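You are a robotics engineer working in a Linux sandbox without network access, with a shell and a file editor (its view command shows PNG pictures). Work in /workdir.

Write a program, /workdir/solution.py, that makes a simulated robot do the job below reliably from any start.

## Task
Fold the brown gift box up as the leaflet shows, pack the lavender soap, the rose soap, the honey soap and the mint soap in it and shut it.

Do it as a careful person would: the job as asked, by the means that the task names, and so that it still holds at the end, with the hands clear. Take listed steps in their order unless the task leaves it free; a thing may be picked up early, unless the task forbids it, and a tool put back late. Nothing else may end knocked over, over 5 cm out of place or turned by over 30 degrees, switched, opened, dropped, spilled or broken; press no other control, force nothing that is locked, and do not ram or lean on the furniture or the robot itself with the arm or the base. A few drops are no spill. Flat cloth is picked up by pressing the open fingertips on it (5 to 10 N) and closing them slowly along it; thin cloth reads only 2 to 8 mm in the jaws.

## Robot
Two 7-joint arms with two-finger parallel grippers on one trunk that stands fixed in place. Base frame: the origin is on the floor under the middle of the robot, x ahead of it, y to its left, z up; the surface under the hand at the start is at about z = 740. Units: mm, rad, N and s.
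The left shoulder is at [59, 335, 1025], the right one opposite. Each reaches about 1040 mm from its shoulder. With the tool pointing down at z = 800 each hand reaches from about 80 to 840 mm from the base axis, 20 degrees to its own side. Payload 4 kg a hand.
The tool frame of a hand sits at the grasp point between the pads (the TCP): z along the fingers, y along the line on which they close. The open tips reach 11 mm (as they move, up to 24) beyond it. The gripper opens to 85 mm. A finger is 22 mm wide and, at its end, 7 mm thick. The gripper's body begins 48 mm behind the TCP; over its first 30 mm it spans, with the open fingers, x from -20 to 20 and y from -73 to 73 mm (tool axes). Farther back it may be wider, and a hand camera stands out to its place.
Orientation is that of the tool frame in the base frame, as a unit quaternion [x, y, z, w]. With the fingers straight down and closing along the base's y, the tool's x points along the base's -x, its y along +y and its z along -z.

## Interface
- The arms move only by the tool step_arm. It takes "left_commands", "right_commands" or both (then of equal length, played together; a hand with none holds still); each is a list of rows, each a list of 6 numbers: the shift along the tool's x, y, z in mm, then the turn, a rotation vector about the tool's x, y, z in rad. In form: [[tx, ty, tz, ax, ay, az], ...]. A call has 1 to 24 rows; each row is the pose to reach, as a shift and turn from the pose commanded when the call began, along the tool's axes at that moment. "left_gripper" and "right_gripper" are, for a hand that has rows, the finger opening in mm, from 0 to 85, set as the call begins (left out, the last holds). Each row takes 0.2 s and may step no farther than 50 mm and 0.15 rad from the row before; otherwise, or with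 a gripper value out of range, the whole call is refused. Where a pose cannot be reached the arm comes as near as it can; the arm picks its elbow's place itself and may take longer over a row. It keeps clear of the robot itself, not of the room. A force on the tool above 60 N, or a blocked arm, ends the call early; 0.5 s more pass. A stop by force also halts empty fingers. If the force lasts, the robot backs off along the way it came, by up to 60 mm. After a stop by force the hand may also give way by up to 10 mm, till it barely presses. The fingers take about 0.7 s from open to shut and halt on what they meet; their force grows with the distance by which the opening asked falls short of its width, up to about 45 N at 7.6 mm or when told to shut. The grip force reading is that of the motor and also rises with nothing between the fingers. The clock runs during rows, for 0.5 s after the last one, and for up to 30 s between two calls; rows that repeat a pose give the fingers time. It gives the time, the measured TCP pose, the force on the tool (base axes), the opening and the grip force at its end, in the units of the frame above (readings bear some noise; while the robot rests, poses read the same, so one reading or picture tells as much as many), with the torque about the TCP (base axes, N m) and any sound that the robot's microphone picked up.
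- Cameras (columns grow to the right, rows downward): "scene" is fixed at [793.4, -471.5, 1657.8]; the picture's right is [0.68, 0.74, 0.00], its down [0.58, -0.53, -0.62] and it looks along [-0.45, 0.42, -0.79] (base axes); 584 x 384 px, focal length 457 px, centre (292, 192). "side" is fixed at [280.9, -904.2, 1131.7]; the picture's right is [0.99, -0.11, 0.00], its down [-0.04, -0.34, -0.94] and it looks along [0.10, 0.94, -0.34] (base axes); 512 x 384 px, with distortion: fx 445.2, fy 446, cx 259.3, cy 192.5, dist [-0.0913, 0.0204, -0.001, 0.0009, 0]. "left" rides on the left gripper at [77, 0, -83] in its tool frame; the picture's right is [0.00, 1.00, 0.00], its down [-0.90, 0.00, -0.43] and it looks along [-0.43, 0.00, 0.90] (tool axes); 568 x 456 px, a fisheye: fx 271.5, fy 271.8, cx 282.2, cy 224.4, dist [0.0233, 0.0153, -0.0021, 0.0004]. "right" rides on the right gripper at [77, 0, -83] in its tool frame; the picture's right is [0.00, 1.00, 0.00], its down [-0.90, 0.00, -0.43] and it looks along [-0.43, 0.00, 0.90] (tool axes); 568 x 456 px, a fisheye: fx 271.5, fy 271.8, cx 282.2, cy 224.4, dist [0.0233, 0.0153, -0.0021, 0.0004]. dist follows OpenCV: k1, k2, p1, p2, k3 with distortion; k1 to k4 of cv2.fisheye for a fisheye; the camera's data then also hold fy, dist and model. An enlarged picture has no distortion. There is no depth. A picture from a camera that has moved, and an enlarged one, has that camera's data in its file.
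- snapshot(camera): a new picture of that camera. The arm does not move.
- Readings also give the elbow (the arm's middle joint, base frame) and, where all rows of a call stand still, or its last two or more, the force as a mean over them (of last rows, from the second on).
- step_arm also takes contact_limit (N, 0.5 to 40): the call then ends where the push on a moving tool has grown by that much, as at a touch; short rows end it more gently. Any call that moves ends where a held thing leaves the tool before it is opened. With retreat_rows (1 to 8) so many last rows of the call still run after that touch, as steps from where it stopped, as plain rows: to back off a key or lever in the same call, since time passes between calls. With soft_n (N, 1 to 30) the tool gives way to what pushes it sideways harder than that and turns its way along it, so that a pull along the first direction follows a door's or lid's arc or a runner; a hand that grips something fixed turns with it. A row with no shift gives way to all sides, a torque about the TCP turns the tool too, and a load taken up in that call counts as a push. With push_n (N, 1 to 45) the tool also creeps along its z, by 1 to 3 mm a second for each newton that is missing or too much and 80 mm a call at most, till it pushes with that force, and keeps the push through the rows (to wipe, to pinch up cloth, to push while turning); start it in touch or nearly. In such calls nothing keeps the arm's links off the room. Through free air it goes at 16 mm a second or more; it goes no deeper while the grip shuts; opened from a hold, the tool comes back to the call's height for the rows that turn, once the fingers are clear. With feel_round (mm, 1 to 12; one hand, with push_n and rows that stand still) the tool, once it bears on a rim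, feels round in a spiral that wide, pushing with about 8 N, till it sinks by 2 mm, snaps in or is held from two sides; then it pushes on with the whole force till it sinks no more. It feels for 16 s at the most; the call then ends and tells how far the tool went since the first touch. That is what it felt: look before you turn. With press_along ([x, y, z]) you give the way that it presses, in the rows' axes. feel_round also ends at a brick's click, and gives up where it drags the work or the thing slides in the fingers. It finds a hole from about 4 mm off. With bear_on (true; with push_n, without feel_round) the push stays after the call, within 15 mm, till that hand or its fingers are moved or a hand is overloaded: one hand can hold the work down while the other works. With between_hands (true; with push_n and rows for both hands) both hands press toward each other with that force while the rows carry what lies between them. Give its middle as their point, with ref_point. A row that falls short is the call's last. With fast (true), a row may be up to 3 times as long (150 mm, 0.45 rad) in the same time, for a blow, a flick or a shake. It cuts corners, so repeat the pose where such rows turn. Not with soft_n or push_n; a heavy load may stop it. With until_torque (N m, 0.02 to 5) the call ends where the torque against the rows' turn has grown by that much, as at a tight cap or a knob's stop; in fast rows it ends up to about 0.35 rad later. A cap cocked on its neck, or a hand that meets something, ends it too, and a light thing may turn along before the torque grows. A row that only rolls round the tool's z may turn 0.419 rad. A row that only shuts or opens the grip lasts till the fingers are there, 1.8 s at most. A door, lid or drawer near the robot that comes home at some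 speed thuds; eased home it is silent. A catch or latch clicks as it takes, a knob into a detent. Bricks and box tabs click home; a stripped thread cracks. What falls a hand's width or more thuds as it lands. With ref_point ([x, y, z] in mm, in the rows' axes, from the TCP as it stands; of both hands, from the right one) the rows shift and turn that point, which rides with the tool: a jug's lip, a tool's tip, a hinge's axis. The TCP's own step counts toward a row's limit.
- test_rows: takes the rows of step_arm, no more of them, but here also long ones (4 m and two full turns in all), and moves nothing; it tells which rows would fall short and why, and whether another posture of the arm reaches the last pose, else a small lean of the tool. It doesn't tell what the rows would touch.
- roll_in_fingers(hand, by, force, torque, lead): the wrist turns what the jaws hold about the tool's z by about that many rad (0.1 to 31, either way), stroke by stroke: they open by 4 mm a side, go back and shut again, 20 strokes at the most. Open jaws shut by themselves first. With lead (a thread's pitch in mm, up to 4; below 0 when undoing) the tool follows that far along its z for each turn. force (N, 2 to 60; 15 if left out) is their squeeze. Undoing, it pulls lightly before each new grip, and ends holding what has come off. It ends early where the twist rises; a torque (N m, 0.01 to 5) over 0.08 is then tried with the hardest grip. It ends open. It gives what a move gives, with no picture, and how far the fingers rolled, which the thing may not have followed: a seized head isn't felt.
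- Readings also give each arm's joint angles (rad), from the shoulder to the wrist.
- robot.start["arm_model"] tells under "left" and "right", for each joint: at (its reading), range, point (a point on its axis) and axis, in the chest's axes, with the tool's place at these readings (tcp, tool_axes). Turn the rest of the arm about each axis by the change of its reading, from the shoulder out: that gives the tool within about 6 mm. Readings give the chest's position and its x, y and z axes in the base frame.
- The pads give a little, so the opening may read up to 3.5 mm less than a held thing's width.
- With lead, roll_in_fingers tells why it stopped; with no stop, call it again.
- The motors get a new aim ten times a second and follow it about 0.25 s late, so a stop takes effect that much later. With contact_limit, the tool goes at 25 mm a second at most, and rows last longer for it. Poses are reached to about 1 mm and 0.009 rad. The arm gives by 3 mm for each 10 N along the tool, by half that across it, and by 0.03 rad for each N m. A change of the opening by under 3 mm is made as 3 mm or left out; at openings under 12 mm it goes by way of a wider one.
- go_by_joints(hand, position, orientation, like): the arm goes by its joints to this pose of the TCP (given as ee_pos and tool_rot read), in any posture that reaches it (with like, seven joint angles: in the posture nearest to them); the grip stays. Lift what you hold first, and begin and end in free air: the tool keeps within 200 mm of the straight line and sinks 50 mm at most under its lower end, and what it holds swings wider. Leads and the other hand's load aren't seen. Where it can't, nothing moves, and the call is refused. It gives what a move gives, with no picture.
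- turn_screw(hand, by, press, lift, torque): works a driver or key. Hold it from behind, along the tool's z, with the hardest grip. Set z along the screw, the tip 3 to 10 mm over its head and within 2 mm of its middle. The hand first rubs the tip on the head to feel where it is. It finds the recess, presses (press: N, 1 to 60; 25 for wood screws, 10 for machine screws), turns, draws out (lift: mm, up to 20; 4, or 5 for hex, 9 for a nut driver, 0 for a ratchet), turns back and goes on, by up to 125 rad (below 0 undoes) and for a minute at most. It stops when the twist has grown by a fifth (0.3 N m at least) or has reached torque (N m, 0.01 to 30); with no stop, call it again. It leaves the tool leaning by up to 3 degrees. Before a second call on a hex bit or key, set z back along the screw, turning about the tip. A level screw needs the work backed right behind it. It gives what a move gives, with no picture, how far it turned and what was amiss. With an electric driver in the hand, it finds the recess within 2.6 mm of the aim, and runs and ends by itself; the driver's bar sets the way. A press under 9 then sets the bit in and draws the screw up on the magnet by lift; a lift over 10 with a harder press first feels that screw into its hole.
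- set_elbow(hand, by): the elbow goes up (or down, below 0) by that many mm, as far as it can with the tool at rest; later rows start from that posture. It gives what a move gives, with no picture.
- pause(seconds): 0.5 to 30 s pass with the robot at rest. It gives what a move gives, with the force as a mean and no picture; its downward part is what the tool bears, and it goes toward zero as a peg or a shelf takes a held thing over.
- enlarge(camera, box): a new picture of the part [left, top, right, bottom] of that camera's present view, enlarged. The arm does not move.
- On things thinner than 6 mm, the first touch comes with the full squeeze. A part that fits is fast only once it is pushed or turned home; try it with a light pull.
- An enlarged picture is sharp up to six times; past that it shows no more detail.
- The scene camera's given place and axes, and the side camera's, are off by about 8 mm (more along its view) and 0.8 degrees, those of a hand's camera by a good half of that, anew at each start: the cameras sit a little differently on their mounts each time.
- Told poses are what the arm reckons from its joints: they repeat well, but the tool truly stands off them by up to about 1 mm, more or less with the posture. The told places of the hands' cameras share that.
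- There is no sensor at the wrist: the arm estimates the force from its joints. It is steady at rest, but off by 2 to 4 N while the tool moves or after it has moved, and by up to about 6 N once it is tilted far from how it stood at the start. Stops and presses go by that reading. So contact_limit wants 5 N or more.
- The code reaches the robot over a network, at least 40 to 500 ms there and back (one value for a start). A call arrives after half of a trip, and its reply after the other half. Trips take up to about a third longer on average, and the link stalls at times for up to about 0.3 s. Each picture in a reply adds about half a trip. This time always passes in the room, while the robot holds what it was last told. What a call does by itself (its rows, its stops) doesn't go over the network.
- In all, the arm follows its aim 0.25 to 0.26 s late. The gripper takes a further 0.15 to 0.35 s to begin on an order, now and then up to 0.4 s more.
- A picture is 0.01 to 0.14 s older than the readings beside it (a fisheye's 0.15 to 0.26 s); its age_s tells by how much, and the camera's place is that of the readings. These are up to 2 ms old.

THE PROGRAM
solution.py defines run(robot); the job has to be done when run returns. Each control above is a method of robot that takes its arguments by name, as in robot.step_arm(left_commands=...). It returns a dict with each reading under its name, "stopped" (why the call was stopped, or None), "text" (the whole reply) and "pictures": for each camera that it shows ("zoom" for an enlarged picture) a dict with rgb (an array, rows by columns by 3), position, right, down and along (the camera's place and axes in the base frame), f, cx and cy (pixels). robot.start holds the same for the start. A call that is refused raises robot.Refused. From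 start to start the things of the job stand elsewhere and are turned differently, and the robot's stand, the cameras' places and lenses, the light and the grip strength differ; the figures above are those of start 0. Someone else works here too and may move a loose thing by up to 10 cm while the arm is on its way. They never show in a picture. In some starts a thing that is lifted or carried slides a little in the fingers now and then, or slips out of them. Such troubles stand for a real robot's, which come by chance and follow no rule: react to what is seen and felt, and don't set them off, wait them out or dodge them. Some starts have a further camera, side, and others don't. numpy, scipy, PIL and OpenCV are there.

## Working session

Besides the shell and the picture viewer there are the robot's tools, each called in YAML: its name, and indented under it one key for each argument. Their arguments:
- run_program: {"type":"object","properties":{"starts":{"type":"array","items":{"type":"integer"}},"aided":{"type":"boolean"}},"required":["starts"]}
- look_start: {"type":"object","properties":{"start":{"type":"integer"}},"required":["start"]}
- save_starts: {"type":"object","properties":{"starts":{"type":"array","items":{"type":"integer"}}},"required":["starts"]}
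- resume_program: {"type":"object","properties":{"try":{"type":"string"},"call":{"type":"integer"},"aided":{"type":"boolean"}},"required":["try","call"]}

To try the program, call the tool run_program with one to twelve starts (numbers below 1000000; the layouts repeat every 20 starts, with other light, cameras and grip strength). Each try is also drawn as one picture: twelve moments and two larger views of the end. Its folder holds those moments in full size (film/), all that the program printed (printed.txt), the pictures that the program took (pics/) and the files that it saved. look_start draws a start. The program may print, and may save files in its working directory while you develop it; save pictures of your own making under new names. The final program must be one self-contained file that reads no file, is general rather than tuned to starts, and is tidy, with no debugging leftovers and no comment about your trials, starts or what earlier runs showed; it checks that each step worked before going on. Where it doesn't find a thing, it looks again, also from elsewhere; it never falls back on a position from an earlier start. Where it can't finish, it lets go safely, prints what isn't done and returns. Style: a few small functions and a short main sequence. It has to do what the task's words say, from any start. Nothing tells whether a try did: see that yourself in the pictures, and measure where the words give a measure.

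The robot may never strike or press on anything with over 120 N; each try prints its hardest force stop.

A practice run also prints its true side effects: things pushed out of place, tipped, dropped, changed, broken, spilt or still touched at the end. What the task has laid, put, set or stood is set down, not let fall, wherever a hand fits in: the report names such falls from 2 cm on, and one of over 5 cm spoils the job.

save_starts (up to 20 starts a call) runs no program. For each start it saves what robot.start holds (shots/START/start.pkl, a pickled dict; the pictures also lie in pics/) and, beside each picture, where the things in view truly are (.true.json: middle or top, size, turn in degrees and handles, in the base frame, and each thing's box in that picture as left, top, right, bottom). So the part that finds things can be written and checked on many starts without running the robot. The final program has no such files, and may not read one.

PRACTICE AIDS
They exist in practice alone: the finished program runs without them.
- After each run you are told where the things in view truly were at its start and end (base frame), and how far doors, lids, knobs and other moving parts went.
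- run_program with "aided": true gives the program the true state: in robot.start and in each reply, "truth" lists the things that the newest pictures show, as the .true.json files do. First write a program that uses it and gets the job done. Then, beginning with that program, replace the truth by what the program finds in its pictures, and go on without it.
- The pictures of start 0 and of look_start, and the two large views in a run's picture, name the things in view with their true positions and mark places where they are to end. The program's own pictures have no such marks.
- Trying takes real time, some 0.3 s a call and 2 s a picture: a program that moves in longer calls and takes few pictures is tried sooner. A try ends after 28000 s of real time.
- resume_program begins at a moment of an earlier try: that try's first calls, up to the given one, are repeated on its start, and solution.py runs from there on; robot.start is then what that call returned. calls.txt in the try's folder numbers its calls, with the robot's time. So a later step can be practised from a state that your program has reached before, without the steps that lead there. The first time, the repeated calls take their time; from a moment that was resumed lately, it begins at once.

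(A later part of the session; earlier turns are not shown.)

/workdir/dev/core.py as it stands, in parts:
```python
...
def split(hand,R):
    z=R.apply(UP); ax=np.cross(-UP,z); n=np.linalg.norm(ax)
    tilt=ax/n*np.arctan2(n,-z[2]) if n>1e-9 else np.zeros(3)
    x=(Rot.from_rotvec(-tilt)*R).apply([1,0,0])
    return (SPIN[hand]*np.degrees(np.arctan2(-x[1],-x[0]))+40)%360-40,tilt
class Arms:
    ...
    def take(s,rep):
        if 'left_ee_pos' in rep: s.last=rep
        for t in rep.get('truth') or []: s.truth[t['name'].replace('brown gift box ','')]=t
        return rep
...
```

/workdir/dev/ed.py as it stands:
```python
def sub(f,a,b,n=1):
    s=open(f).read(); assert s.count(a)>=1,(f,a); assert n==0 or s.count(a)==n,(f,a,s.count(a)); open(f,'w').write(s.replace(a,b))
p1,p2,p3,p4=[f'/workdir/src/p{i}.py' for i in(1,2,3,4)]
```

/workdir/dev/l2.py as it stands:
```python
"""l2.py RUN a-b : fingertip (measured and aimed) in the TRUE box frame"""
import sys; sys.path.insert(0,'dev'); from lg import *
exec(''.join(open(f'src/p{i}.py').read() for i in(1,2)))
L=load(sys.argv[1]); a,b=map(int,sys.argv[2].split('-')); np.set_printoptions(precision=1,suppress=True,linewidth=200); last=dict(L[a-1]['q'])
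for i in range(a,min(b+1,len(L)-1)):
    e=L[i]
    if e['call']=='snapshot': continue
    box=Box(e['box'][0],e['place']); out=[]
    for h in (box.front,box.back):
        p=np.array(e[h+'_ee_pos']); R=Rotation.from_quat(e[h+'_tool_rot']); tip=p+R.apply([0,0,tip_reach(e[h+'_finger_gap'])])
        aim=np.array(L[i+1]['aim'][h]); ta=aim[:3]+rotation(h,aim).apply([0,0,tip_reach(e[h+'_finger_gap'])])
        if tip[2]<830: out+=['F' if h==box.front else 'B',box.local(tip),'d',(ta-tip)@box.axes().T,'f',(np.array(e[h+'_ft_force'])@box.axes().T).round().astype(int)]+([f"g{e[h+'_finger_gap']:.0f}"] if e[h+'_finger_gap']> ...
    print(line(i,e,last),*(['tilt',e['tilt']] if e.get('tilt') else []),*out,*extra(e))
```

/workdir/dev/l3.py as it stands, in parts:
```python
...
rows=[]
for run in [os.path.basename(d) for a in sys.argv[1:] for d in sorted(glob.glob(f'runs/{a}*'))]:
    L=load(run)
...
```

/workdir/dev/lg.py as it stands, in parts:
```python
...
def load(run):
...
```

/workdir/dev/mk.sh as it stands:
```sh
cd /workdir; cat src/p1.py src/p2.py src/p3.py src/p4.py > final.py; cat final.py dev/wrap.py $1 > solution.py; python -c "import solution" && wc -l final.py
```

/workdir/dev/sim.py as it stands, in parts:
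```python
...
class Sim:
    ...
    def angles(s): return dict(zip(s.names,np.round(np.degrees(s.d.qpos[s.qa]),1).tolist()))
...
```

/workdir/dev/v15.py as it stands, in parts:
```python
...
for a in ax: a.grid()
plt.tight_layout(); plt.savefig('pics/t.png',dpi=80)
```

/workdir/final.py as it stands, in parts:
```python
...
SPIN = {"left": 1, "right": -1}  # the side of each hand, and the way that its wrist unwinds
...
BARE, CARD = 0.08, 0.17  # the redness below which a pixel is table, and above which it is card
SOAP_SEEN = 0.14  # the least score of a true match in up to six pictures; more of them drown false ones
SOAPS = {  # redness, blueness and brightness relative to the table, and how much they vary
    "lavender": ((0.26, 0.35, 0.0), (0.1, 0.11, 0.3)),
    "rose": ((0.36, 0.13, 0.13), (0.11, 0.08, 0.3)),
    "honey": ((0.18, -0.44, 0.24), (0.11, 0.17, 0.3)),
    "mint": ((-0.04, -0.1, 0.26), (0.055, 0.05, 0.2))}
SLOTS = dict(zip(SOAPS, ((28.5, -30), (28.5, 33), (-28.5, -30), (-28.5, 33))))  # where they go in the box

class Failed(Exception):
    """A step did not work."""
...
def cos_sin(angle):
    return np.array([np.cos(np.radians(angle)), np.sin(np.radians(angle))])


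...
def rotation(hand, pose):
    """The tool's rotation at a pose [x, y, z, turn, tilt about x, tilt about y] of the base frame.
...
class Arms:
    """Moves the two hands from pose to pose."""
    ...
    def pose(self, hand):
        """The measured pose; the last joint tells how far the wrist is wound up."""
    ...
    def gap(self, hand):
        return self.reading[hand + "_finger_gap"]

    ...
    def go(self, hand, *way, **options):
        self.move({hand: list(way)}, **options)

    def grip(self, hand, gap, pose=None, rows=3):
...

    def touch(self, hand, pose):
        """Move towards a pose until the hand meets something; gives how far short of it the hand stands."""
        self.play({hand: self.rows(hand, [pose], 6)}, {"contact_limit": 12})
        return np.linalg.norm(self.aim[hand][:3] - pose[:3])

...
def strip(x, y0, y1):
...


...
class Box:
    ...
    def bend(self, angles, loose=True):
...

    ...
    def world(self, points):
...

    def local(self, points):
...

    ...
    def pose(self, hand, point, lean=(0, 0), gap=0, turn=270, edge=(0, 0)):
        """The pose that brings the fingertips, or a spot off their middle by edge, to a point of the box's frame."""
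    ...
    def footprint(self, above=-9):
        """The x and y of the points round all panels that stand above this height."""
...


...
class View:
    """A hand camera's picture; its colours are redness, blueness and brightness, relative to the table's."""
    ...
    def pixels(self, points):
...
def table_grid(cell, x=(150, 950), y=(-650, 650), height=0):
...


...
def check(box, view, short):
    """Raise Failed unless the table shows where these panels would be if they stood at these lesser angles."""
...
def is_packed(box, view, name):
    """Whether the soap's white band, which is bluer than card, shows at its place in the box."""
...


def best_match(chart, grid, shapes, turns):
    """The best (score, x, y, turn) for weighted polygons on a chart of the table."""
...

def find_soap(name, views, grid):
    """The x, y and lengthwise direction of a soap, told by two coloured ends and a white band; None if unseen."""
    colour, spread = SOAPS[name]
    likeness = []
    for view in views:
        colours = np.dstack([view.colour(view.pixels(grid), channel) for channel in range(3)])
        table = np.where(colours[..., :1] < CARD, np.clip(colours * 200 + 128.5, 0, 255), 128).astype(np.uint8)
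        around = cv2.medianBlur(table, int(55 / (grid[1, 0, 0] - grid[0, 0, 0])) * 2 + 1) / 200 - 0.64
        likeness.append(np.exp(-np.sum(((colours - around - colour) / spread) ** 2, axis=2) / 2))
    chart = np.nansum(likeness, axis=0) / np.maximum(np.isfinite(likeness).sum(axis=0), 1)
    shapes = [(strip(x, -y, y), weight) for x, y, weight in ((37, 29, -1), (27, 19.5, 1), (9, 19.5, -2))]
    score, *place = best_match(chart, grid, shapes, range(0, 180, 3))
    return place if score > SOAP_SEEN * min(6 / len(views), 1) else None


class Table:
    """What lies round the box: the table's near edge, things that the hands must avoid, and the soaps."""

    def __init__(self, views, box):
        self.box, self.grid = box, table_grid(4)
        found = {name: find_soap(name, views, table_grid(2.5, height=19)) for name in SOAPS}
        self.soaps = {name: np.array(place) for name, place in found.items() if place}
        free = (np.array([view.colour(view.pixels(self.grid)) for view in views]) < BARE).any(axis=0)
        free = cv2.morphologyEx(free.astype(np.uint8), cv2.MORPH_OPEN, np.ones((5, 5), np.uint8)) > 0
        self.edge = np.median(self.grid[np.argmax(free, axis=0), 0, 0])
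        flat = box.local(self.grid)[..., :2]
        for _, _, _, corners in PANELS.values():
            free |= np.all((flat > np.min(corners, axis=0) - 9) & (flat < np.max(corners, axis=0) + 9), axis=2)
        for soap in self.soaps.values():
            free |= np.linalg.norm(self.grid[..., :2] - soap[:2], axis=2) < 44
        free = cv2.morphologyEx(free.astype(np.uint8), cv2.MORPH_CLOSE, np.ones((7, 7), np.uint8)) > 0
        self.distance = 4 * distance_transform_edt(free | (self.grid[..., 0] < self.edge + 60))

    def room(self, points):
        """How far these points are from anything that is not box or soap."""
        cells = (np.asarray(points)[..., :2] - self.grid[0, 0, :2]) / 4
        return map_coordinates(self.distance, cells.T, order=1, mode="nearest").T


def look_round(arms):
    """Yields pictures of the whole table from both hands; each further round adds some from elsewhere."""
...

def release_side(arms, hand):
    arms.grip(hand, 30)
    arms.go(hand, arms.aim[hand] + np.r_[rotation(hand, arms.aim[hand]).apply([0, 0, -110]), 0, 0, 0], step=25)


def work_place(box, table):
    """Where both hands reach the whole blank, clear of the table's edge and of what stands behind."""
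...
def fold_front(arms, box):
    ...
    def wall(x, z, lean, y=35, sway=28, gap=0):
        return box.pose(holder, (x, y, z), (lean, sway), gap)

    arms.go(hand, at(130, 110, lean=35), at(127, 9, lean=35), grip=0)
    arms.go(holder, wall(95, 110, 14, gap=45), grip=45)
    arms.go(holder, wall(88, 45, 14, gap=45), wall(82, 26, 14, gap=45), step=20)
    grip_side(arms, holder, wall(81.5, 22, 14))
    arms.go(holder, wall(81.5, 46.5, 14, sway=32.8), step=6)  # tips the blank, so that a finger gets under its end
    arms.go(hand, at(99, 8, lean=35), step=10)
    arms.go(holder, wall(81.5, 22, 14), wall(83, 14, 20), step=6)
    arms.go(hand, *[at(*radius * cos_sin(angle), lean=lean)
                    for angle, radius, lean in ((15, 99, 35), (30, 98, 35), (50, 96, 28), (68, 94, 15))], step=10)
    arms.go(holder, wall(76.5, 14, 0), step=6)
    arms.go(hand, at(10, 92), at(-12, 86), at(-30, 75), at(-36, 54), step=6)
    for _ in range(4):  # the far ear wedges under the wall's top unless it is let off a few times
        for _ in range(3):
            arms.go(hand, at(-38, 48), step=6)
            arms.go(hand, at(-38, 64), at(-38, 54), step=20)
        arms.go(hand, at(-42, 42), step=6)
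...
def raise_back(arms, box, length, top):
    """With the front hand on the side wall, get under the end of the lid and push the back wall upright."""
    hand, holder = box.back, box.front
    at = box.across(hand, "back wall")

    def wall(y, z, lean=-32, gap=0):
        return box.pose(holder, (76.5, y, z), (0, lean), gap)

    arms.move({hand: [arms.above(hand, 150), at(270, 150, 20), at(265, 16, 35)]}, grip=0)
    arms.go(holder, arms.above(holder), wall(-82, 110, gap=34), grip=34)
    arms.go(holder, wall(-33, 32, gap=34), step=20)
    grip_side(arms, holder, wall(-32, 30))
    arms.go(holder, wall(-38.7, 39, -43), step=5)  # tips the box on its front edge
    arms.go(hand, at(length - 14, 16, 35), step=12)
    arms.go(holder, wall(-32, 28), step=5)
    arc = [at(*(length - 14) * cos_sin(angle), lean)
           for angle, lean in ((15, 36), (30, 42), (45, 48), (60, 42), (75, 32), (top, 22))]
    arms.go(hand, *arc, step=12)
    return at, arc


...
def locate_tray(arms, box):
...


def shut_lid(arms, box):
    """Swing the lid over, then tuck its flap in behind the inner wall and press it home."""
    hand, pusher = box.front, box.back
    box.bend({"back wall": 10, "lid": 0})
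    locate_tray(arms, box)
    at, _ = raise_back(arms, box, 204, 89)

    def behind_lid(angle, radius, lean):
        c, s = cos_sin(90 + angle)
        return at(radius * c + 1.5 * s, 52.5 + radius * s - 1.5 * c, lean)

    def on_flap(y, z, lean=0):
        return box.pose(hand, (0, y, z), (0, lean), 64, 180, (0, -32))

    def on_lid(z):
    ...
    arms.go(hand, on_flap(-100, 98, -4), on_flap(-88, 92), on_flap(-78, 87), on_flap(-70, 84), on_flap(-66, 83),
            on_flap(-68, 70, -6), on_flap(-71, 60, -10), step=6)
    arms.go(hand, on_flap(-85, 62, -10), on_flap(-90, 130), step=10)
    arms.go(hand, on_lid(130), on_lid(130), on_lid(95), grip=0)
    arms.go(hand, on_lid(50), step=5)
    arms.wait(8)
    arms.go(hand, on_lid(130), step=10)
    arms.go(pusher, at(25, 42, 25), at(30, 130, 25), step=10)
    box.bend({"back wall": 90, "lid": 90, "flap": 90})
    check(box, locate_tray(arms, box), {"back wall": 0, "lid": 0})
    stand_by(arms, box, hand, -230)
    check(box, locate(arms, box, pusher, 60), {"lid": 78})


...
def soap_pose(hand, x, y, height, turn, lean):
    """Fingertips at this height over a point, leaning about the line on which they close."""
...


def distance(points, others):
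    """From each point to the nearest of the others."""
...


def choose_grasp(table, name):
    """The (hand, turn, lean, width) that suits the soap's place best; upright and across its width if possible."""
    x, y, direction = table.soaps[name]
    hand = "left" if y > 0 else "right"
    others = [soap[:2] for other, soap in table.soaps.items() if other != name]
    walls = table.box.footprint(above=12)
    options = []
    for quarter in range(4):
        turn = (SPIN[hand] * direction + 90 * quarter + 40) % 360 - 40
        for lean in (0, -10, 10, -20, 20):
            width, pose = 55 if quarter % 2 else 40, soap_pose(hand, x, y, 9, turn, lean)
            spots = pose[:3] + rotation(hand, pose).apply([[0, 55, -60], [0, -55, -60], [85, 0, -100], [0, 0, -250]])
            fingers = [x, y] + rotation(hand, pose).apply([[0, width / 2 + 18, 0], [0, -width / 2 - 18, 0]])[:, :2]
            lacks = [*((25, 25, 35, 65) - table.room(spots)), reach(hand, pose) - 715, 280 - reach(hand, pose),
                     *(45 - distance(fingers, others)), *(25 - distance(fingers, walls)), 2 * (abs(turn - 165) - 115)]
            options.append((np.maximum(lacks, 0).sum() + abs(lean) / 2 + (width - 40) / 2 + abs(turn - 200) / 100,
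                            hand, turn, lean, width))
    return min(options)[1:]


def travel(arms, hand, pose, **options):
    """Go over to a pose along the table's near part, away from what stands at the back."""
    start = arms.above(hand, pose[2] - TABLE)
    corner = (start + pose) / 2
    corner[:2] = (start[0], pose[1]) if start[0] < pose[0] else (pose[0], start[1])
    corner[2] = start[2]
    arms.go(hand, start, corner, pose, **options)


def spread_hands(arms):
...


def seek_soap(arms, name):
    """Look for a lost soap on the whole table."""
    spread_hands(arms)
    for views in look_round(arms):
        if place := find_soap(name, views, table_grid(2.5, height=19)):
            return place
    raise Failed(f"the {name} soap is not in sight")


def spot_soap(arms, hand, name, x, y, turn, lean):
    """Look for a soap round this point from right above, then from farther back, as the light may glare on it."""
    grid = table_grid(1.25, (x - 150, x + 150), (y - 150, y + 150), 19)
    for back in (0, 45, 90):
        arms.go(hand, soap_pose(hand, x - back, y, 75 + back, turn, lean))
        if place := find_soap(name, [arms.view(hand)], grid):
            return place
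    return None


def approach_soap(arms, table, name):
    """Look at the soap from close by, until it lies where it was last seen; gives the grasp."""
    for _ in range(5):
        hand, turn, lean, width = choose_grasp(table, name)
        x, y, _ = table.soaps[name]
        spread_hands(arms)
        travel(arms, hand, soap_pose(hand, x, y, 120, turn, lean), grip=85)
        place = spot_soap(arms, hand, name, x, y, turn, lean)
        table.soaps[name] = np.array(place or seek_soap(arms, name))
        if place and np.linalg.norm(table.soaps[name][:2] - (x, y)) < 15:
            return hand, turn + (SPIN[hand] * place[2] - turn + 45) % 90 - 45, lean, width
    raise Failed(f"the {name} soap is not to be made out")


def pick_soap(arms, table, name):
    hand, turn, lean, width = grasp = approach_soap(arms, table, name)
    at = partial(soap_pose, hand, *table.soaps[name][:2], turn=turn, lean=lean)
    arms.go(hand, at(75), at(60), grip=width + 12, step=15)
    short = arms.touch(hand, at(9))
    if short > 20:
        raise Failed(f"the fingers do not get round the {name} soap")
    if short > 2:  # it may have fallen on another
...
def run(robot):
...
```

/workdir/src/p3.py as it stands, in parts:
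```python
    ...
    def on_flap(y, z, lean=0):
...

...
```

```bash
cd /workdir && python - <<'E'
import sys; sys.path.insert(0,'dev'); from lg import *
import cv2
np.set_printoptions(precision=0,suppress=True)
ims=[]
for s,name in ((45,'honey'),(48,'honey'),(53,'lavender'),(56,'lavender'),(57,'honey'),(59,'mint')):
    L=load(f'041_start{s}')
    S=[i for i,e in enumerate(L) if 'picture' in e and e['where'].startswith('spot') and L[i-2]['where'].startswith('spot') and not L[i-3]['where'].startswith('spot')]
    e=L[S[-1]]; t=e['T'][name+' soap']; print(s,t['centre'],t['yaw'],t['tilt'],'est',np.array(L[S[-1]+1]['soaps'][name]),'aim',np.array(e['aim'][e['picture']['hand']]),[ (np.array(x[e['picture']['hand']+'_ee_pos'])[2],x[e['picture']['hand']+'_finger_gap']) for x in L[-4:-1] if 'left_ee_pos' in x])
    im=cv2.imdecode(e['picture']['rgb'],1)[80:340,130:440].copy(); cv2.putText(im,str(s),(5,20),0,.7,(255,0,0),2); ims.append(im)
cv2.imwrite('pics/t.png',np.vstack([np.hstack(ims[:3]),np.hstack(ims[3:])])[...,::-1])
E
```

```text
45 [430.0, -73.0, 771.0] 90.0 91 est [420. -99. 120.] aim [419. -98. 838. 150.   0.   0.] [(np.float64(771.2), 67.1), (np.float64(771.4), 51.1), (np.float64(771.5), 67.1)]
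48 [499.0, -164.0, 760.0] 107.0 90 est [ 485. -159.  108.] aim [ 494. -156.  838.  237.    0.    0.] [(np.float64(770.7), 52.4), (np.float64(770.9), 36.4), (np.float64(770.6), 52.4)]
53 [488.0, -4.0, 770.0] 88.0 90 est [496. -15. 147.] aim [442.  18. 838. 150.   0.   0.] [(np.float64(837.4), 85.2), (np.float64(837.8), 85.2)]
56 [432.0, 172.0, 760.0] 87.0 90 est [428. 164.  72.] aim [428. 164. 838. 252.   0.   0.] [(np.float64(771.3), 52.5), (np.float64(771.5), 36.4), (np.float64(771.5), 52.5)]
57 [492.0, 13.0, 763.0] 91.0 90 est [489.  24. 111.] aim [489.  22. 838. 111.   0.   0.] [(np.float64(787.0), 52.4), (np.float64(787.2), 36.4), (np.float64(787.2), 52.4)]
59 [502.0, -78.0, 771.0] -54.0 0 est [494. -69. 126.] aim [494. -90. 838. 234.   0.   0.] [(np.float64(837.4), 85.1), (np.float64(837.8), 85.1)]
```

View /workdir/pics/t.png

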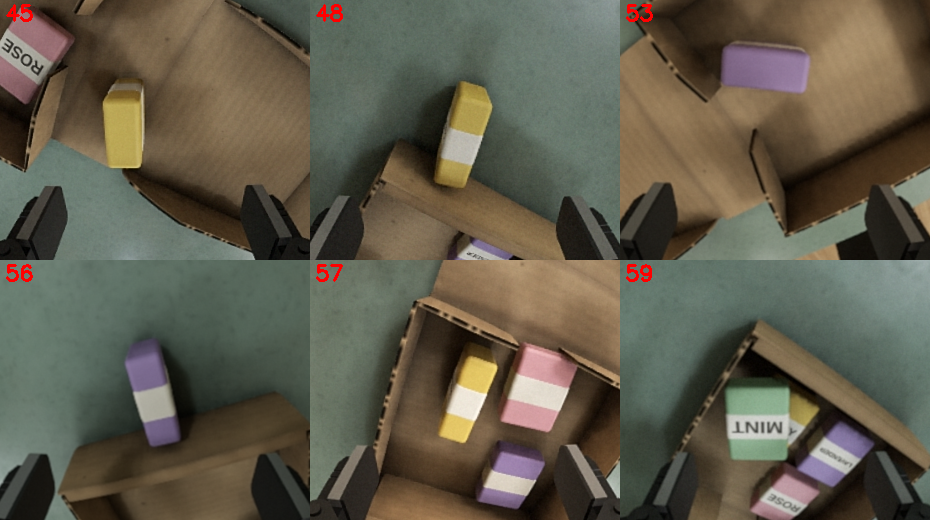

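```bash
cd /workdir
python - <<'E'
import sys; sys.path.insert(0,'dev'); from lg import *
import subprocess
L=load('038_start22')
k=next(i for i,e in enumerate(L) if e['step']=='fold_back_wall' and e['where'].startswith('grip_side'))
print(subprocess.run(f'python dev/l2.py 038_start22 {k}-{k+4} | cut -c1-200; python dev/l2.py 038_start22 {k+18}-{k+24} | cut -c1-200',shell=True,capture_output=True,text=True).stdout)
G=[]
for d in sorted(glob.glob('runs/0[34][0-9]_*')):
    if d<'runs/037' or d>='runs/041': continue
    L=load(d[5:])
    for i,e in enumerate(L):
        if e['where'].startswith('grip_side') and e['step'] in('fold_front','fold_back_wall','shut_lid'):
            h=e['box'][0] if e['step']!='fold_front' else {'left':'right','right':'left'}[e['box'][0]]
            G.append((e['step'],e[h+'_finger_gap'],L[i+1][h+'_finger_gap'],L[i+2][h+'_finger_gap'],L[i+1]['tilt']))
for s in('fold_front','fold_back_wall','shut_lid'):
    A=np.array([g[1:] for g in G if g[0]==s]); print(s,A.min(0),A.max(0),len(A))
E
```

```text
245 422s grip_side:580  F [ 76.8 -33.9  29.8] d [-0.5  0.9  0. ] f [ 0 -1  2] g3 B [  0.2 354.9   9.6] d [ 0.2 -0.3  0.1] f [ 4 -3  0]
246 423s raise_back:716  F [ 76.7 -40.   38.9] d [-0.4  0.4 -0. ] f [ 1 -2  1] g3 B [  0.3 354.9   9.6] d [ 0.1 -0.3  0.1] f [ 3 -3 -1]
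247 424s raise_back:717  F [ 76.4 -39.9  39. ] d [-0.1  0.3 -0. ] f [ 1 -1  1] g3 B [ -0.3 322.    9.2] d [0.7 0.1 0.5] f [ 1 -3  0]
248 426s raise_back:718  F [ 76.1 -40.4  37.7] d [ 1.2  1.4 -9.8] f [ 2 -6 22] g3 B [  0.9 316.4   9.2] d [ 0.5 -0.3  0.5] f [ 1 -2  0]
249 432s raise_back:721  F [ 76.  -39.9  37.6] d [ 1.3  1.  -9.7] f [ 2 -5 22] g3
263 455s grip_side:580  F [ 76.5 -31.9  29.5] d [-0.3 -0.4  0.4] f [-1  1  1] g3 B [ -2.1 355.1   9.5] d [ 0.8 -0.2  0.2] f [ 2 -3 -1]
264 456s raise_back:716  tilt 11 F [ 76.3 -36.6  38.2] d [-1.1 -0.3  0.8] f [ 1 -1  1] g3 B [ -3.  357.    9.3] d [0.7 0.  0.4] f [ 2 -3 -1]
265 457s raise_back:717  tilt 11 F [ 76.  -35.7  38.4] d [-0.8 -0.2  0.6] f [ 0 -1  1] g3 B [ -2.6 325.5   8.8] d [ 0.4 -0.1  0.9] f [ 4 -2  0]
266 459s raise_back:718 lid=4 F [ 76.1 -31.6  29.5] d [ 0.1  0.3 -1.6] f [-1 -1  6] g3 B [ -1.6 324.4   8.6] d [ 0.4 -1.   1.1] f [ 4 -2  1]
267 464s raise_back:721 lid=13 flap=3 F [ 76.5 -31.4  29.5] d [ 0.7  0.1 -1.6] f [1 0 6] g3
268 467s raise_back:721 lid=11 F [ 76.6 -31.3  29.4] d [ 0.6  0.  -1.5] f [0 0 6] g3
269 468s fold_back_wall:732  F [ 76.6 -31.4  29.4] d [ 0.6  0.1 -1.5] f [1 0 6] g3

fold_front [2.6 2.6 2.6 6. ] [2.9 2.9 3.2 6. ] 18
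fold_back_wall [2.6 2.6 2.6 0. ] [ 3.2  3.2  2.9 11. ] 19
shut_lid [ 2.6  2.6  2.6 10. ] [ 3.2  3.2  3.2 11. ] 18
```

```bash
cd /workdir && python - <<'E'
import sys; sys.path.insert(0,'dev'); from lg import *
import subprocess
for run,n in (('041_start42',19),('041_start47',6),('040_start44',6)):
    L=load(run)
    k=next(i for i,e in enumerate(L) if e['step']=='shut_lid' and e['where'].startswith('grip_side'))
    print(run,subprocess.run(f'python dev/l2.py {run} {k}-{k+n} | sed -E "s/ d \\[[^]]*\\]//g; s/ +/ /g" | cut -c1-150',shell=True,capture_output=True,text=True).stdout)
E
```

```text
041_start42 505 899s grip_side:598 F [ 77. -32.8 29.1] f [1 0 0] g3 B [ -2.5 354.5 9.7] f [ 0 -1 0]
506 901s grip_side:1115 F [ 76.9 -32.8 29.1] f [0 0 0] g13 B [ -2.5 354.5 9.7] f [ 0 -1 0]
507 902s raise_back:734 F [ 77.1 -39.4 38.6] f [1 3 0] g13 B [ -2.5 354.5 9.6] f [ 0 -1 0]
508 904s raise_back:735 flap=51 F [ 77.3 -22.3 38.3] f [0 4 0] g13 B [ -1.5 296.7 9.8] f [ 1 0 -1]
509 905s raise_back:736 F [ 76.7 -15.2 27.5] f [-1 1 1] g13 B [ -1.5 296.9 9.7] f [ 0 -1 -1]
510 910s raise_back:739 bw=55 lid=15 flap=49 F [76.7 26.6 27.2] f [1 2 0] g13
511 912s raise_back:739 bw=58 F [75.9 35.7 27.2] f [1 2 0] g13
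512 914s shut_lid:820 Rbe=84 bw=9 lid=88 F [76.5 68.6 27.2] f [1 1 0] g13
513 916s release_side:604 F [75.5 68.2 27.9] f [1 1 0] g30
514 917s release_side:605 
515 920s shut_lid:822 
516 923s shut_lid:823 bw=32 lid=76
517 925s shut_lid:824 Lbe=98 bw=25 lid=74 flap=91
518 926s shut_lid:825 bw=23 flap=119
519 929s shut_lid:826 bw=15 lid=47 flap=59 B [ -1.2 235.7 37.2] f [0 0 1]
520 930s shut_lid:827 B [ -0.7 207. 37.7] f [ 1 -1 -1]
521 934s shut_lid:828 F [-0.1 79.7 64.6] f [0 0 0] g64 B [ -0.5 206.6 37.6] f [ 1 -1 -1]
522 936s shut_lid:830 B [ -0.5 206.7 37.6] f [ 1 -1 -1]
523 938s shut_lid:831 B [ -0.5 206.7 37.6] f [ 0 -1 -1]
524 940s shut_lid:832 F [ 0.3 68.9 49.4] f [2 0 1] B [ -0.5 206.7 37.6] f [ 0 -1 -1]

041_start47 516 911s grip_side:598 F [ 76.5 -31.1 29.5] f [ 1 0 -1] g3 B [ -0.9 355.9 9.3] f [ 0 -1 -1]
517 913s grip_side:1115 F [ 76.3 -31. 29.4] f [ 0 0 -1] g13 B [ -0.9 355.9 9.3] f [ 0 -1 -1]
518 914s raise_back:734 F [ 76.8 -37.4 38.6] f [ 1 0 -1] g13 B [ -0.9 355.6 9.4] f [1 0 1]
519 916s raise_back:735 lid=4 flap=52 F [ 76.6 -34.4 38.4] f [ 1 0 -1] g13 B [ -0.2 284.1 9.1] f [1 1 0]
520 917s raise_back:736 flap=50 F [ 76.6 -28.2 27.2] f [2 0 0] g13 B [ -0.1 284.6 9.2] f [ 2 2 -1]
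521 923s raise_back:739 lid=15 F [ 76.8 -26. 27.2] f [1 0 0] g13
522 924s raise_back:739 F [ 76.9 -26. 27.1] f [1 0 0] g13

040_start44 448 794s grip_side:598 F [ 76.1 -33.6 29.6] f [2 2 1] g3 B [ -0.7 353.9 9.1] f [-1 -1 3]
449 796s raise_back:734 tilt 11 F [ 76.7 -37.5 38.3] f [1 2 0] g3 B [ 0.2 356.9 9. ] f [-1 -1 3]
450 798s raise_back:735 tilt 11 F [ 76.2 -37.5 38.1] f [ 2 2 -1] g3 B [ -0.6 282. 8.7] f [-1 0 2]
451 799s raise_back:736 F [ 76.4 -33.4 29.6] f [3 2 7] g3 B [ -0.6 279.2 8.8] f [-1 -1 3]
452 804s raise_back:739 lid=8 F [ 76.9 -33.4 29.6] f [2 4 6] g3
453 805s raise_back:739 F [ 76.8 -33.4 29.6] f [2 3 6] g3
454 808s shut_lid:820 lid=32 F [ 76.8 -33.3 29.6] f [3 2 8] g3
```

```bash
cd /workdir && python - <<'E'
import sys; sys.path.insert(0,'dev'); from lg import *
import subprocess
for run,n in (('040_start44',6),('040_start31',6)):
    L=load(run)
    k=next(i for i,e in enumerate(L) if e['step']=='fold_front' and e['where'].startswith('grip_side'))
    print(run,subprocess.run(f'python dev/l2.py {run} {k}-{k+n} | sed -E "s/ +/ /g" | cut -c1-190',shell=True,capture_output=True,text=True).stdout)
E
```

```text
040_start44 215 361s grip_side:598 F [ -1. -209.1 8.2] d [ 0.1 -0.1 0.8] f [ 2 3 -1] B [81.9 33.6 22.3] d [ 0.4 0.1 -0.3] f [-1 -1 3] g3
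216 363s fold_front:684 Rs=72 tilt 6 F [ -5.6 -205. 8.2] d [ 0.1 -0.1 0.8] f [ 3 3 -1] B [82.2 35.6 47.2] d [-0.2 0.7 -0.8] f [ 0 -2 1] g3
217 364s fold_front:685 tilt 6 F [ -5.2 -178.5 7.6] d [0.4 0.4 0.4] f [2 1 0] B [81.7 35.2 47.1] d [ 0.2 0.1 -0.7] f [0 0 1] g3
218 366s fold_front:686 fw=10 top=5 in=4 tilt 4 F [ 3.5 -181.6 7.6] d [-0. 0.4 0.4] f [2 1 1] B [83.6 33.9 21.3] d [ 0.6 1.2 -7.3] f [ 2 3 18] g3
219 369s fold_front:687 Ls=72 Rfe=82 Lfe=82 fw=70 top=7 in=6 tilt 1 F [ 0.2 -116.8 87.1] d [0.5 0.3 0.1] f [3 0 0] B [84. 33.2 21.2] d [ 0.9 1.4 -7.3] f [ 2 -1 19] g3
220 371s fold_front:689 Rs=90 Rfe=88 F [ 0.2 -116.9 87.2] d [ 0.6 0.5 -0. ] f [2 2 1] B [76.7 33.2 23.1] d [ 1.7 1.5 -9.2] f [ 0 2 23] g3
221 375s fold_front:690 Ls=87 Rfe=90 Lfe=108 fw=90 top=76 in=13 F [ 1.8 -44.8 55.4] d [ 0.2 -0.4 -1.4] f [ 1 -1 5] B [75.9 34.4 22.7] d [ 1.9 1.7 -8.8] f [ 0 2 21] g3

040_start31 240 427s grip_side:598 F [ -1.8 -207.1 8.7] d [-0.3 -0.3 0.3] f [1 0 1] B [82.2 35.5 21. ] d [-1. -0. 0.9] f [0 0 0] g3
241 429s fold_front:684 Rs=73 tilt 6 F [ -6.4 -203.9 8.6] d [-0.3 -0.4 0.4] f [1 0 1] B [81.6 37. 45.7] d [-0.7 0.2 0.7] f [ 0 -1 -2] g3
242 430s fold_front:685 fw=2 tilt 6 F [ -4.7 -177.8 7.9] d [-0.3 0.5 0.1] f [ 2 0 -1] B [82.1 36.4 46.1] d [-0.2 -0.3 0.3] f [-1 0 -2] g3
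243 432s fold_front:686 fw=10 top=6 in=5 tilt 4 F [ 3.9 -180.5 7.9] d [-0.7 0.1 0.1] f [2 0 0] B [84. 36. 19.9] d [ 0.2 0. -6. ] f [-1 3 14] g3
244 435s fold_front:687 Ls=71 Rfe=82 Lfe=82 fw=70 tilt 3 F [ 2.9 -117. 86.8] d [-0.3 0.4 0.4] f [1 0 1] B [83.9 35.7 19.8] d [ 0.2 0.3 -5.9] f [ 0 1 14] g3
245 437s fold_front:689 Rs=90 Rfe=88 F [ -0.1 -115.8 86.9] d [-0.3 0.2 0.3] f [1 0 1] B [76.7 34.4 22. ] d [ 0.6 1.1 -8.1] f [ 4 2 17] g3
246 441s fold_front:690 Ls=87 Rfe=90 Lfe=109 fw=90 top=76 in=13 F [ 0.2 -44.1 55.8] d [-0.1 -0.3 -1.8] f [ 0 -2 3] B [76.5 34.4 21.7] d [ 0.8 1.1 -7.8] f [ 1 0 16] g3
```

```bash
cd /workdir && python - <<'E'
exec(open('dev/ed.py').read())
sub(p1,'''SLOTS = dict(''','''LIES = ((55, 40, 19), (55, 40, 41), (55, 19, 41), (40, 19, 56))  # a soap's top: flat, on another, on its side, on end
SLOTS = dict(''')
sub(p1,'''    def touch(self, hand, pose):''','''    def release(self, hand, gap=30):
        """Open the fingers and draw them straight back."""
        self.grip(hand, gap)
        self.go(hand, self.aim[hand] - np.r_[rotation(hand, self.aim[hand]).apply([0, 0, 110]), 0, 0, 0], step=20)

    def touch(self, hand, pose):''')
s=open(p2).read()
a=s.index('def find_soap'); b=s.index('class Table')
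s=s[:a]+'''def soap_chart(name, views, grid):
    """How like this soap's colour each point of the grid is, against the table round it."""
    colour, spread = SOAPS[name]
    likeness = []
    for view in views:
        colours = np.dstack([view.colour(view.pixels(grid), channel) for channel in range(3)])
        table = np.where(colours[..., :1] < CARD, np.clip(colours * 200 + 128.5, 0, 255), 128).astype(np.uint8)
        around = cv2.medianBlur(table, int(55 / (grid[1, 0, 0] - grid[0, 0, 0])) * 2 + 1) / 200 - 0.64
        likeness.append(np.exp(-np.sum(((colours - around - colour) / spread) ** 2, axis=2) / 2))
    return np.nansum(likeness, axis=0) / np.maximum(np.isfinite(likeness).sum(axis=0), 1)


def find_soap(name, views, area=(2.5,), lies=LIES[:1]):
    """The [x, y, direction, width, height] of a soap's top, told by its colour and white band; None if unseen."""
    matches = []
    for length, width, height in lies:
        grid = table_grid(*area, height=height)
        x, y = length / 2 - 0.5, width / 2 - 0.5
        parts = [(x + 10, y + 10, -1), (x, y, 1)] + [(9, y, -2)] * (length == 55)
        shapes = [(strip(x, -y, y), weight) for x, y, weight in parts]
        matches.append((*best_match(soap_chart(name, views, grid), grid, shapes, range(0, 180, 3)), width, height))
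    score, *place = max(matches)
    return place if score > SOAP_SEEN * min(6 / len(views), 1) else None


'''+s[b:]
open(p2,'w').write(s)
sub(p2,'find_soap(name, views, table_grid(2.5, height=19))','find_soap(name, views)')
sub(p2,'''        free = (np.array([view.colour''','''        self.fallen = set()  # soaps that may lie anyhow
        free = (np.array([view.colour''')
sub(p3,'''def release_side(arms, hand):
    arms.grip(hand, 30)
    arms.go(hand, arms.aim[hand] + np.r_[rotation(hand, arms.aim[hand]).apply([0, 0, -110]), 0, 0, 0], step=25)


''','')
sub(p3,'release_side(arms, ','arms.release(',0); sub(p4,'release_side(arms, ','arms.release(')
sub(p3,'''    arms.go(holder, wall(81.5, 22, 14), wall(83, 14, 20), step=6)
''','''    arms.go(holder, wall(81.5, 22, 14), step=6, contact_limit=15)  # fails if the wall slid in the fingers
    arms.go(holder, wall(83, 14, 20), step=6)
''')
sub(p3,'''    arms.go(holder, wall(-32, 28), step=5)
    arc = [at(*(length - 14) * cos_sin(angle), lean)
''','''    arms.go(holder, wall(-32, 28), step=5, contact_limit=15)  # fails if the wall slid in the fingers
    arc = [at(*(length - 14 - angle * box.angles["lid"] / 70) * cos_sin(angle), lean)  # a bent lid gives way
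''')
sub(p3,'''    box.bend({"back wall": 10, "lid": 0})
    locate_tray(arms, box)
    at, _ = raise_back(arms, box, 204, 89)
''','''    box.bend({"back wall": 10, "lid": min(box.angles["lid"], 35)})
    locate_tray(arms, box)
    at, _ = raise_back(arms, box, 204, 89)
    box.bend({"back wall": 90, "lid": 90, "flap": 90})
''')
sub(p3,'''    box.bend({"back wall": 90, "lid": 90, "flap": 90})
    check(box, locate_tray''','''    check(box, locate_tray''')
s=open(p3).read()
a=s.index('def choose_grasp'); b=s.index('def travel'); c=s.index('def seek_soap')
s=s[:a]+s[a:b].replace('x, y, direction = table.soaps[name]','x, y, direction, across, _ = table.soaps[name]').replace('''    for quarter in range(4):
''','''    for quarter in (0, 1, 2, 3) if across == 40 else (0, 2):
''').replace('55 if quarter % 2 else 40,','55 if quarter % 2 else across,')+s[b:c]+'''def seek_soap(arms, name):
    """Look for a lost soap on the whole table."""
    spread_hands(arms)
    for views in look_round(arms):
        if place := find_soap(name, views):
            return place
    raise Failed(f"the {name} soap is not in sight")


def spot_soap(arms, table, name, grasp):
    """Look for a soap from right above its last place, then from farther back, as the light may glare on it."""
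    (hand, turn, lean, _), (x, y) = grasp, table.soaps[name][:2]
    spread_hands(arms)
    travel(arms, hand, soap_pose(hand, x, y, 120, turn, lean), grip=85)
    for back in (0, 45, 90):
        arms.go(hand, soap_pose(hand, x - back, y, 75 + back, turn, lean))
        area = 1.25, (x - 150, x + 150), (y - 150, y + 150)
        if place := find_soap(name, [arms.view(hand)], area, LIES if name in table.fallen else LIES[:1]):
            return place
    return None


def approach_soap(arms, table, name):
    """Look at the soap from close by, until it lies as it was last seen; gives the grasp."""
    for _ in range(5):
        hand, turn, lean, width = grasp = choose_grasp(table, name)
        last, place = table.soaps[name], spot_soap(arms, table, name, grasp)
        table.soaps[name] = np.array(place or seek_soap(arms, name))
        change = table.soaps[name] - last
        turned = (change[2] + 90) % 180 - 90
        if place and np.linalg.norm(change[:2]) < 15 and abs(turned) < 30 and not change[3]:
            return hand, turn + SPIN[hand] * turned, lean, width
    raise Failed(f"the {name} soap is not to be made out")


def pick_soap(arms, table, name):
    hand, turn, lean, width = grasp = approach_soap(arms, table, name)
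    x, y, _, across, height = table.soaps[name]
    at = partial(soap_pose, hand, x, y, turn=turn, lean=lean)
    arms.go(hand, at(75), at(62), grip=width + 12, step=15)
    short = arms.touch(hand, at(height - 10))
    if short > 20:
        raise Failed(f"the fingers do not get round the {name} soap")
    if short > 2:  # a finger may have met the soap that it leans on
        arms.go(hand, at(height - 6 + short))
    arms.grip(hand, width - 4, rows=5)
    if abs(arms.gap(hand) - width) > 2:
        arms.grip(hand, width + 12, rows=5)
        raise Failed(f"the {name} soap is not in the fingers")
    arms.go(hand, at(120), step=25)
    if across == 40:
        table.fallen.discard(name)
    return grasp


def lower_soap(arms, table, name, grasp, at):
    """Bring the held soap down along the poses at(height of its underside); gives the height where it rests."""
    hand, _, _, width = grasp
    travel(arms, hand, at(111), step=30)
    arms.go(hand, at(60), step=25)
    if arms.gap(hand) < width - 2:
        table.fallen.add(name)
        raise Failed(f"the {name} soap slipped out of the fingers")
    return arms.touch(hand, at(0.5))


def park_soap(arms, table, name, grasp, boxes):
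    """Set the held soap down on the nearest free spot that is in easy reach and out of the blank's way.

    One that was taken standing is set down aslant, so that it comes to lie flat.
    """
    hand, _, lean, width = grasp
    spots = table.grid[::3, ::3, :2].reshape(-1, 2)
    others = [soap[:2] for other, soap in table.soaps.items() if other != name]
    far = np.linalg.norm(spots - [59, 335 * SPIN[hand]], axis=1)
    lacks = [110 - distance(spots, np.vstack([box.footprint() for box in boxes])), 105 - distance(spots, others),
             130 - table.room(spots), table.edge + 60 - spots[:, 0], far - 600, 350 - far,
             np.abs(spots[:, 1] - SPIN[hand] * 320) - 200]
    x, y = spots[np.argmin(np.maximum(lacks, 0).sum(axis=0) + distance(spots, [table.soaps[name][:2]]) / 20)]

    def at(z):
        return soap_pose(hand, x, y, 9 + z, 180, lean) - [0, 0, 0, 0, 36 * SPIN[hand] * (width < 40), 0]

    lower_soap(arms, table, name, grasp, at)
    arms.release(hand, width + 7)
    table.soaps[name] = np.array([x, y, 90 * (width > 40), 40, 19])


def clear_way(arms, table, boxes):
    """Move the soaps that lie too near the blank at any of these places."""
    for name in SOAPS:
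        if distance(table.soaps[name][:2], np.vstack([box.footprint() for box in boxes])) < 85:
            park_soap(arms, table, name, pick_soap(arms, table, name), boxes)


def pack_soap(arms, box, table, name):
    """A soap that can't be taken upright and across its width is first set down where it can."""
    hand, _, lean, width = grasp = pick_soap(arms, table, name)
    if lean or width != 40:
        park_soap(arms, table, name, grasp, [box])
        hand, _, lean, width = grasp = pick_soap(arms, table, name)

    def at(z):
        return box.pose(hand, (*SLOTS[name], 12 + z), gap=40)

    if lean or width != 40 or lower_soap(arms, table, name, grasp, at) > 14:
        park_soap(arms, table, name, grasp, [box])
        raise Failed(f"the {name} soap does not go into its place")
    arms.release(hand, width + 7)
    table.soaps[name] = np.r_[box.world([*SLOTS[name], 0])[:2], box.place[2] + 90, 40, 19]


def pack_soaps(arms, box, table):
    """Bring the soaps one by one, a fallen one first, until the camera sees each at its place."""
    for _ in range(len(SOAPS) + 1):
        view = locate_tray(arms, box)
        missing = [*table.fallen] or [name for name in SOAPS if not is_packed(box, view, name)]
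        if not missing:
            return
        pack_soap(arms, box, table, missing[0])
    raise Failed(f"the {missing[0]} soap does not stay in its place")
'''
open(p3,'w').write(s)
E
awk 'length>120' src/*.py; sh dev/mk.sh; python -m pyflakes final.py 2>/dev/null
cat > dev/v19.py <<'E'
"""multi-lie classification on logged close looks"""
import sys; sys.path.insert(0,'dev'); from lg import *
import warnings; warnings.simplefilter('ignore')
from multiprocessing import Pool
exec(''.join(open(f'src/p{i}.py').read() for i in(1,2)).replace('    score, *place = max(matches)\n','    return matches\n'))
def V(e):
    p=dict(e['picture']); p['rgb']=cv2.imdecode(p['rgb'],1); return View(p,np.array(e['mount'][p['hand']]))
def do(run):
    L=load(run); out=[]; seen={}
    for i,e in enumerate(L):
        if 'picture' in e and e['where'].startswith(('spot','approach')):
            a=np.array(e['aim'][e['picture']['hand']][:2]); name=min(e['soaps'],key=lambda n:np.linalg.norm(e['soaps'][n][:2]-a)); x,y=e['soaps'][name][:2]
            t=e['T'][name+' soap']; z=t['centre'][2]-740; lie=(0 if z<20 else 1) if t['tilt']<10 else (2 if z<26 else 3) if t['tilt']>80 else -1
            if np.linalg.norm(np.subtract(t['centre'][:2],(x,y)))>40: continue
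            key=(name,tuple(np.round(np.array(t['centre'])/10))); seen[key]=seen.get(key,0)+1
            if seen[key]>(1 if lie==0 else 3): continue
            m=find_soap(name,[V(e)],(1.25,(x-90,x+90),(y-90,y+90)),LIES); k=int(np.argmax([q[0] for q in m])); b=m[k]
            out.append((run[-2:],name[0],lie,k,np.round([q[0] for q in m],2).tolist(),round(np.linalg.norm(np.subtract(b[1:3],t['centre'][:2])),1),round((b[3]-t['yaw']+90)%180-90),t['tilt']))
    return out
R=sum(Pool(2).map(do,[d[5:] for a in sys.argv[1:] for d in sorted(glob.glob(f'runs/{a}*'))]),[])
ok=[r for r in R if r[2]==0==r[3]]
print(len(ok),'flat ok; max err',max(r[5] for r in ok),max(abs(r[6]) for r in ok),'worst ratios',np.sort([max(r[4][1:])/r[4][0] for r in ok])[-5:].round(2),'min score',min(r[4][0] for r in ok))
for r in R:
    if r not in ok: print(*r)
E
timeout 550 python dev/v19.py 041
```

```text
1077 final.py
73 flat ok; max err 3.5 3 worst ratios [0.94 0.98 0.98 0.98 0.98] min score 0.41
40 r 1 2 [0.66, 0.61, 0.73, 0.63] 9.3 2 0
40 r 1 2 [0.64, 0.63, 0.69, 0.64] 10.5 -1 0
45 h 3 3 [0.18, 0.19, 0.19, 0.35] 1.7 -66 91
45 h 3 3 [0.18, 0.22, 0.21, 0.46] 1.6 -66 91
45 h 3 3 [0.23, 0.26, 0.24, 0.51] 1.6 -66 91
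48 h 2 2 [0.25, 0.2, 0.43, 0.28] 2.4 0 90
48 h 2 2 [0.25, 0.2, 0.38, 0.24] 2.6 0 90
48 h 2 2 [0.25, 0.2, 0.43, 0.25] 2.6 0 90
53 l 3 3 [0.3, 0.36, 0.32, 0.72] 0.6 -31 90
53 l 3 3 [0.35, 0.43, 0.38, 0.85] 0.6 -31 90
53 l 3 3 [0.31, 0.38, 0.34, 0.79] 0.6 -37 90
55 l 2 0 [0.68, 0.42, 0.49, 0.45] 1.9 0 180
55 l 2 0 [0.77, 0.51, 0.57, 0.52] 0.8 0 180
55 l 2 0 [0.8, 0.51, 0.57, 0.53] 0.9 1 180
55 r 3 0 [0.7, 0.68, 0.62, 0.61] 10.3 1 180
56 l 2 2 [0.3, 0.25, 0.54, 0.34] 1.8 0 90
56 l 2 2 [0.32, 0.26, 0.55, 0.35] 1.1 0 90
56 l 2 2 [0.3, 0.25, 0.52, 0.33] 1.8 0 90
57 l 2 0 [0.75, 0.49, 0.54, 0.47] 0.8 0 180
57 h 2 2 [0.28, 0.26, 0.55, 0.26] 0.2 1 90
57 h 2 2 [0.28, 0.25, 0.54, 0.26] 2.7 1 90
57 h 2 2 [0.21, 0.2, 0.41, 0.2] 1.0 1 90
57 h 2 2 [0.25, 0.24, 0.48, 0.22] 1.3 0 90
57 h 2 2 [0.25, 0.24, 0.49, 0.22] 0.9 0 90
57 h 2 2 [0.25, 0.24, 0.49, 0.22] 0.9 -1 90
57 h 2 2 [0.26, 0.25, 0.49, 0.23] 0.9 2 90
59 m 1 0 [0.74, 0.68, 0.65, 0.56] 13.4 0 0
59 m 1 0 [0.73, 0.67, 0.68, 0.57] 14.6 0 0
59 m 1 0 [0.73, 0.67, 0.63, 0.54] 12.4 0 0
```

```bash
cd /workdir && python - <<'E'
exec(open('dev/ed.py').read())
sub(p1,'''LIES = ((55, 40, 19), (55, 40, 41), (55, 19, 41), (40, 19, 56))  # a soap's top: flat, on another, on its side, on end''',
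'''LIES = ((55, 40, 19), (55, 19, 41), (40, 19, 56))  # a soap's length, width and height: flat, on its side, on end''')
sub(p2,'''        matches.append((*best_match(soap_chart(name, views, grid), grid, shapes, range(0, 180, 3)), width, height))
''','''        score, *place = best_match(soap_chart(name, views, grid), grid, shapes, range(0, 180, 3))
        matches.append((score * (width / 40) ** 0.3, *place, width, height))  # a small face also fits into a large one
''')
sub(p3,'np.linalg.norm(change[:2]) < 15 and','np.linalg.norm(change[:2]) < 30 and')
sub(p3,"# a finger may have met the soap that it leans on","# it may have fallen on another soap")
sub('dev/v19.py',"lie=(0 if z<20 else 1) if t['tilt']<10 else (2 if z<26 else 3) if t['tilt']>80 else -1","lie=0 if abs(t['tilt']-90)>80 else (1 if z<26 else 2) if abs(t['tilt']-90)<10 else -1")
E
awk 'length>120' src/*.py; timeout 550 python dev/v19.py 041 | awk 'NR==1 || NR%3==0'
cat > dev/s_fault.py <<'E'
rng = None; done_faults = set(); MODE = {}
real_lower, real_survey, real_go = lower_soap, survey, Arms.go
def survey(arms):
    global rng
    box, table = real_survey(arms)
    MODE['tip'] = box.place[0] > 545; MODE['box'] = box
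    rng = np.random.default_rng(int(abs(box.place[1]) * 100))
    return box, table
def lower_soap(arms, table, name, grasp, at):
    hand = grasp[0]
    if not MODE['tip'] and sys._getframe(1).f_code.co_name == 'pack_soap' and name not in done_faults:
        done_faults.add(name)
        pose = at(111); box = MODE['box']
        y = rng.choice([-78, 76]) + rng.uniform(-35, 35) if rng.random() < .6 else rng.uniform(-60, 60)
        pose[:2] = box.world([SLOTS[name][0] + rng.uniform(-15, 15), y, 0])[:2]
        pose[3] += rng.uniform(-35, 0)
        travel(arms, hand, pose, step=30)
        arms.grip(hand, 50); table.fallen.add(name)
        raise Failed(f'TEST drop {name} at {box.local(pose[:3])[:2].round()}')
    return real_lower(arms, table, name, grasp, at)
def go(self, hand, *way, **k):
    f = sys._getframe(1); names = [x.name for x in __import__('traceback').extract_stack()]
    step = names[names.index('attempt') + 1] if 'attempt' in names else ''
    line = open(f.f_code.co_filename).read().split('\n')[f.f_lineno - 1] if MODE.get('tip') and f.f_code.co_name in ('fold_front', 'raise_back', 'shut_lid') else ''
    if '# tips the' in line and step not in done_faults:
        done_faults.add(step); print('TEST slide in', step)
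        real_go(self, hand, *[self.aim[hand]] * 4, grip=13); real_go(self, hand, *way, **k)
        return real_go(self, hand, *[self.aim[hand]] * 5, grip=0)
    if 'on_flap(-100, 98' in line and 'tuck' not in done_faults:
        done_faults.add('tuck'); raise Failed('TEST no tuck')
    return real_go(self, hand, *way, **k)
Arms.go = go
E
sh dev/mk.sh dev/s_fault.py
```

```text
80 flat ok; max err 13.8 3 worst ratios [0.78 0.78 0.79 0.79 0.88] min score 0.41
45 h 2 2 [0.18, 0.16, 0.36] 1.6 -66 91
48 h 1 1 [0.25, 0.3, 0.2] 2.6 0 90
53 l 2 2 [0.35, 0.3, 0.68] 0.6 -31 90
56 l 1 1 [0.32, 0.44, 0.28] 1.1 0 90
57 h 1 1 [0.28, 0.43, 0.21] 2.7 1 90
57 h 1 1 [0.25, 0.39, 0.17] 0.9 0 90
1078 final.py
```

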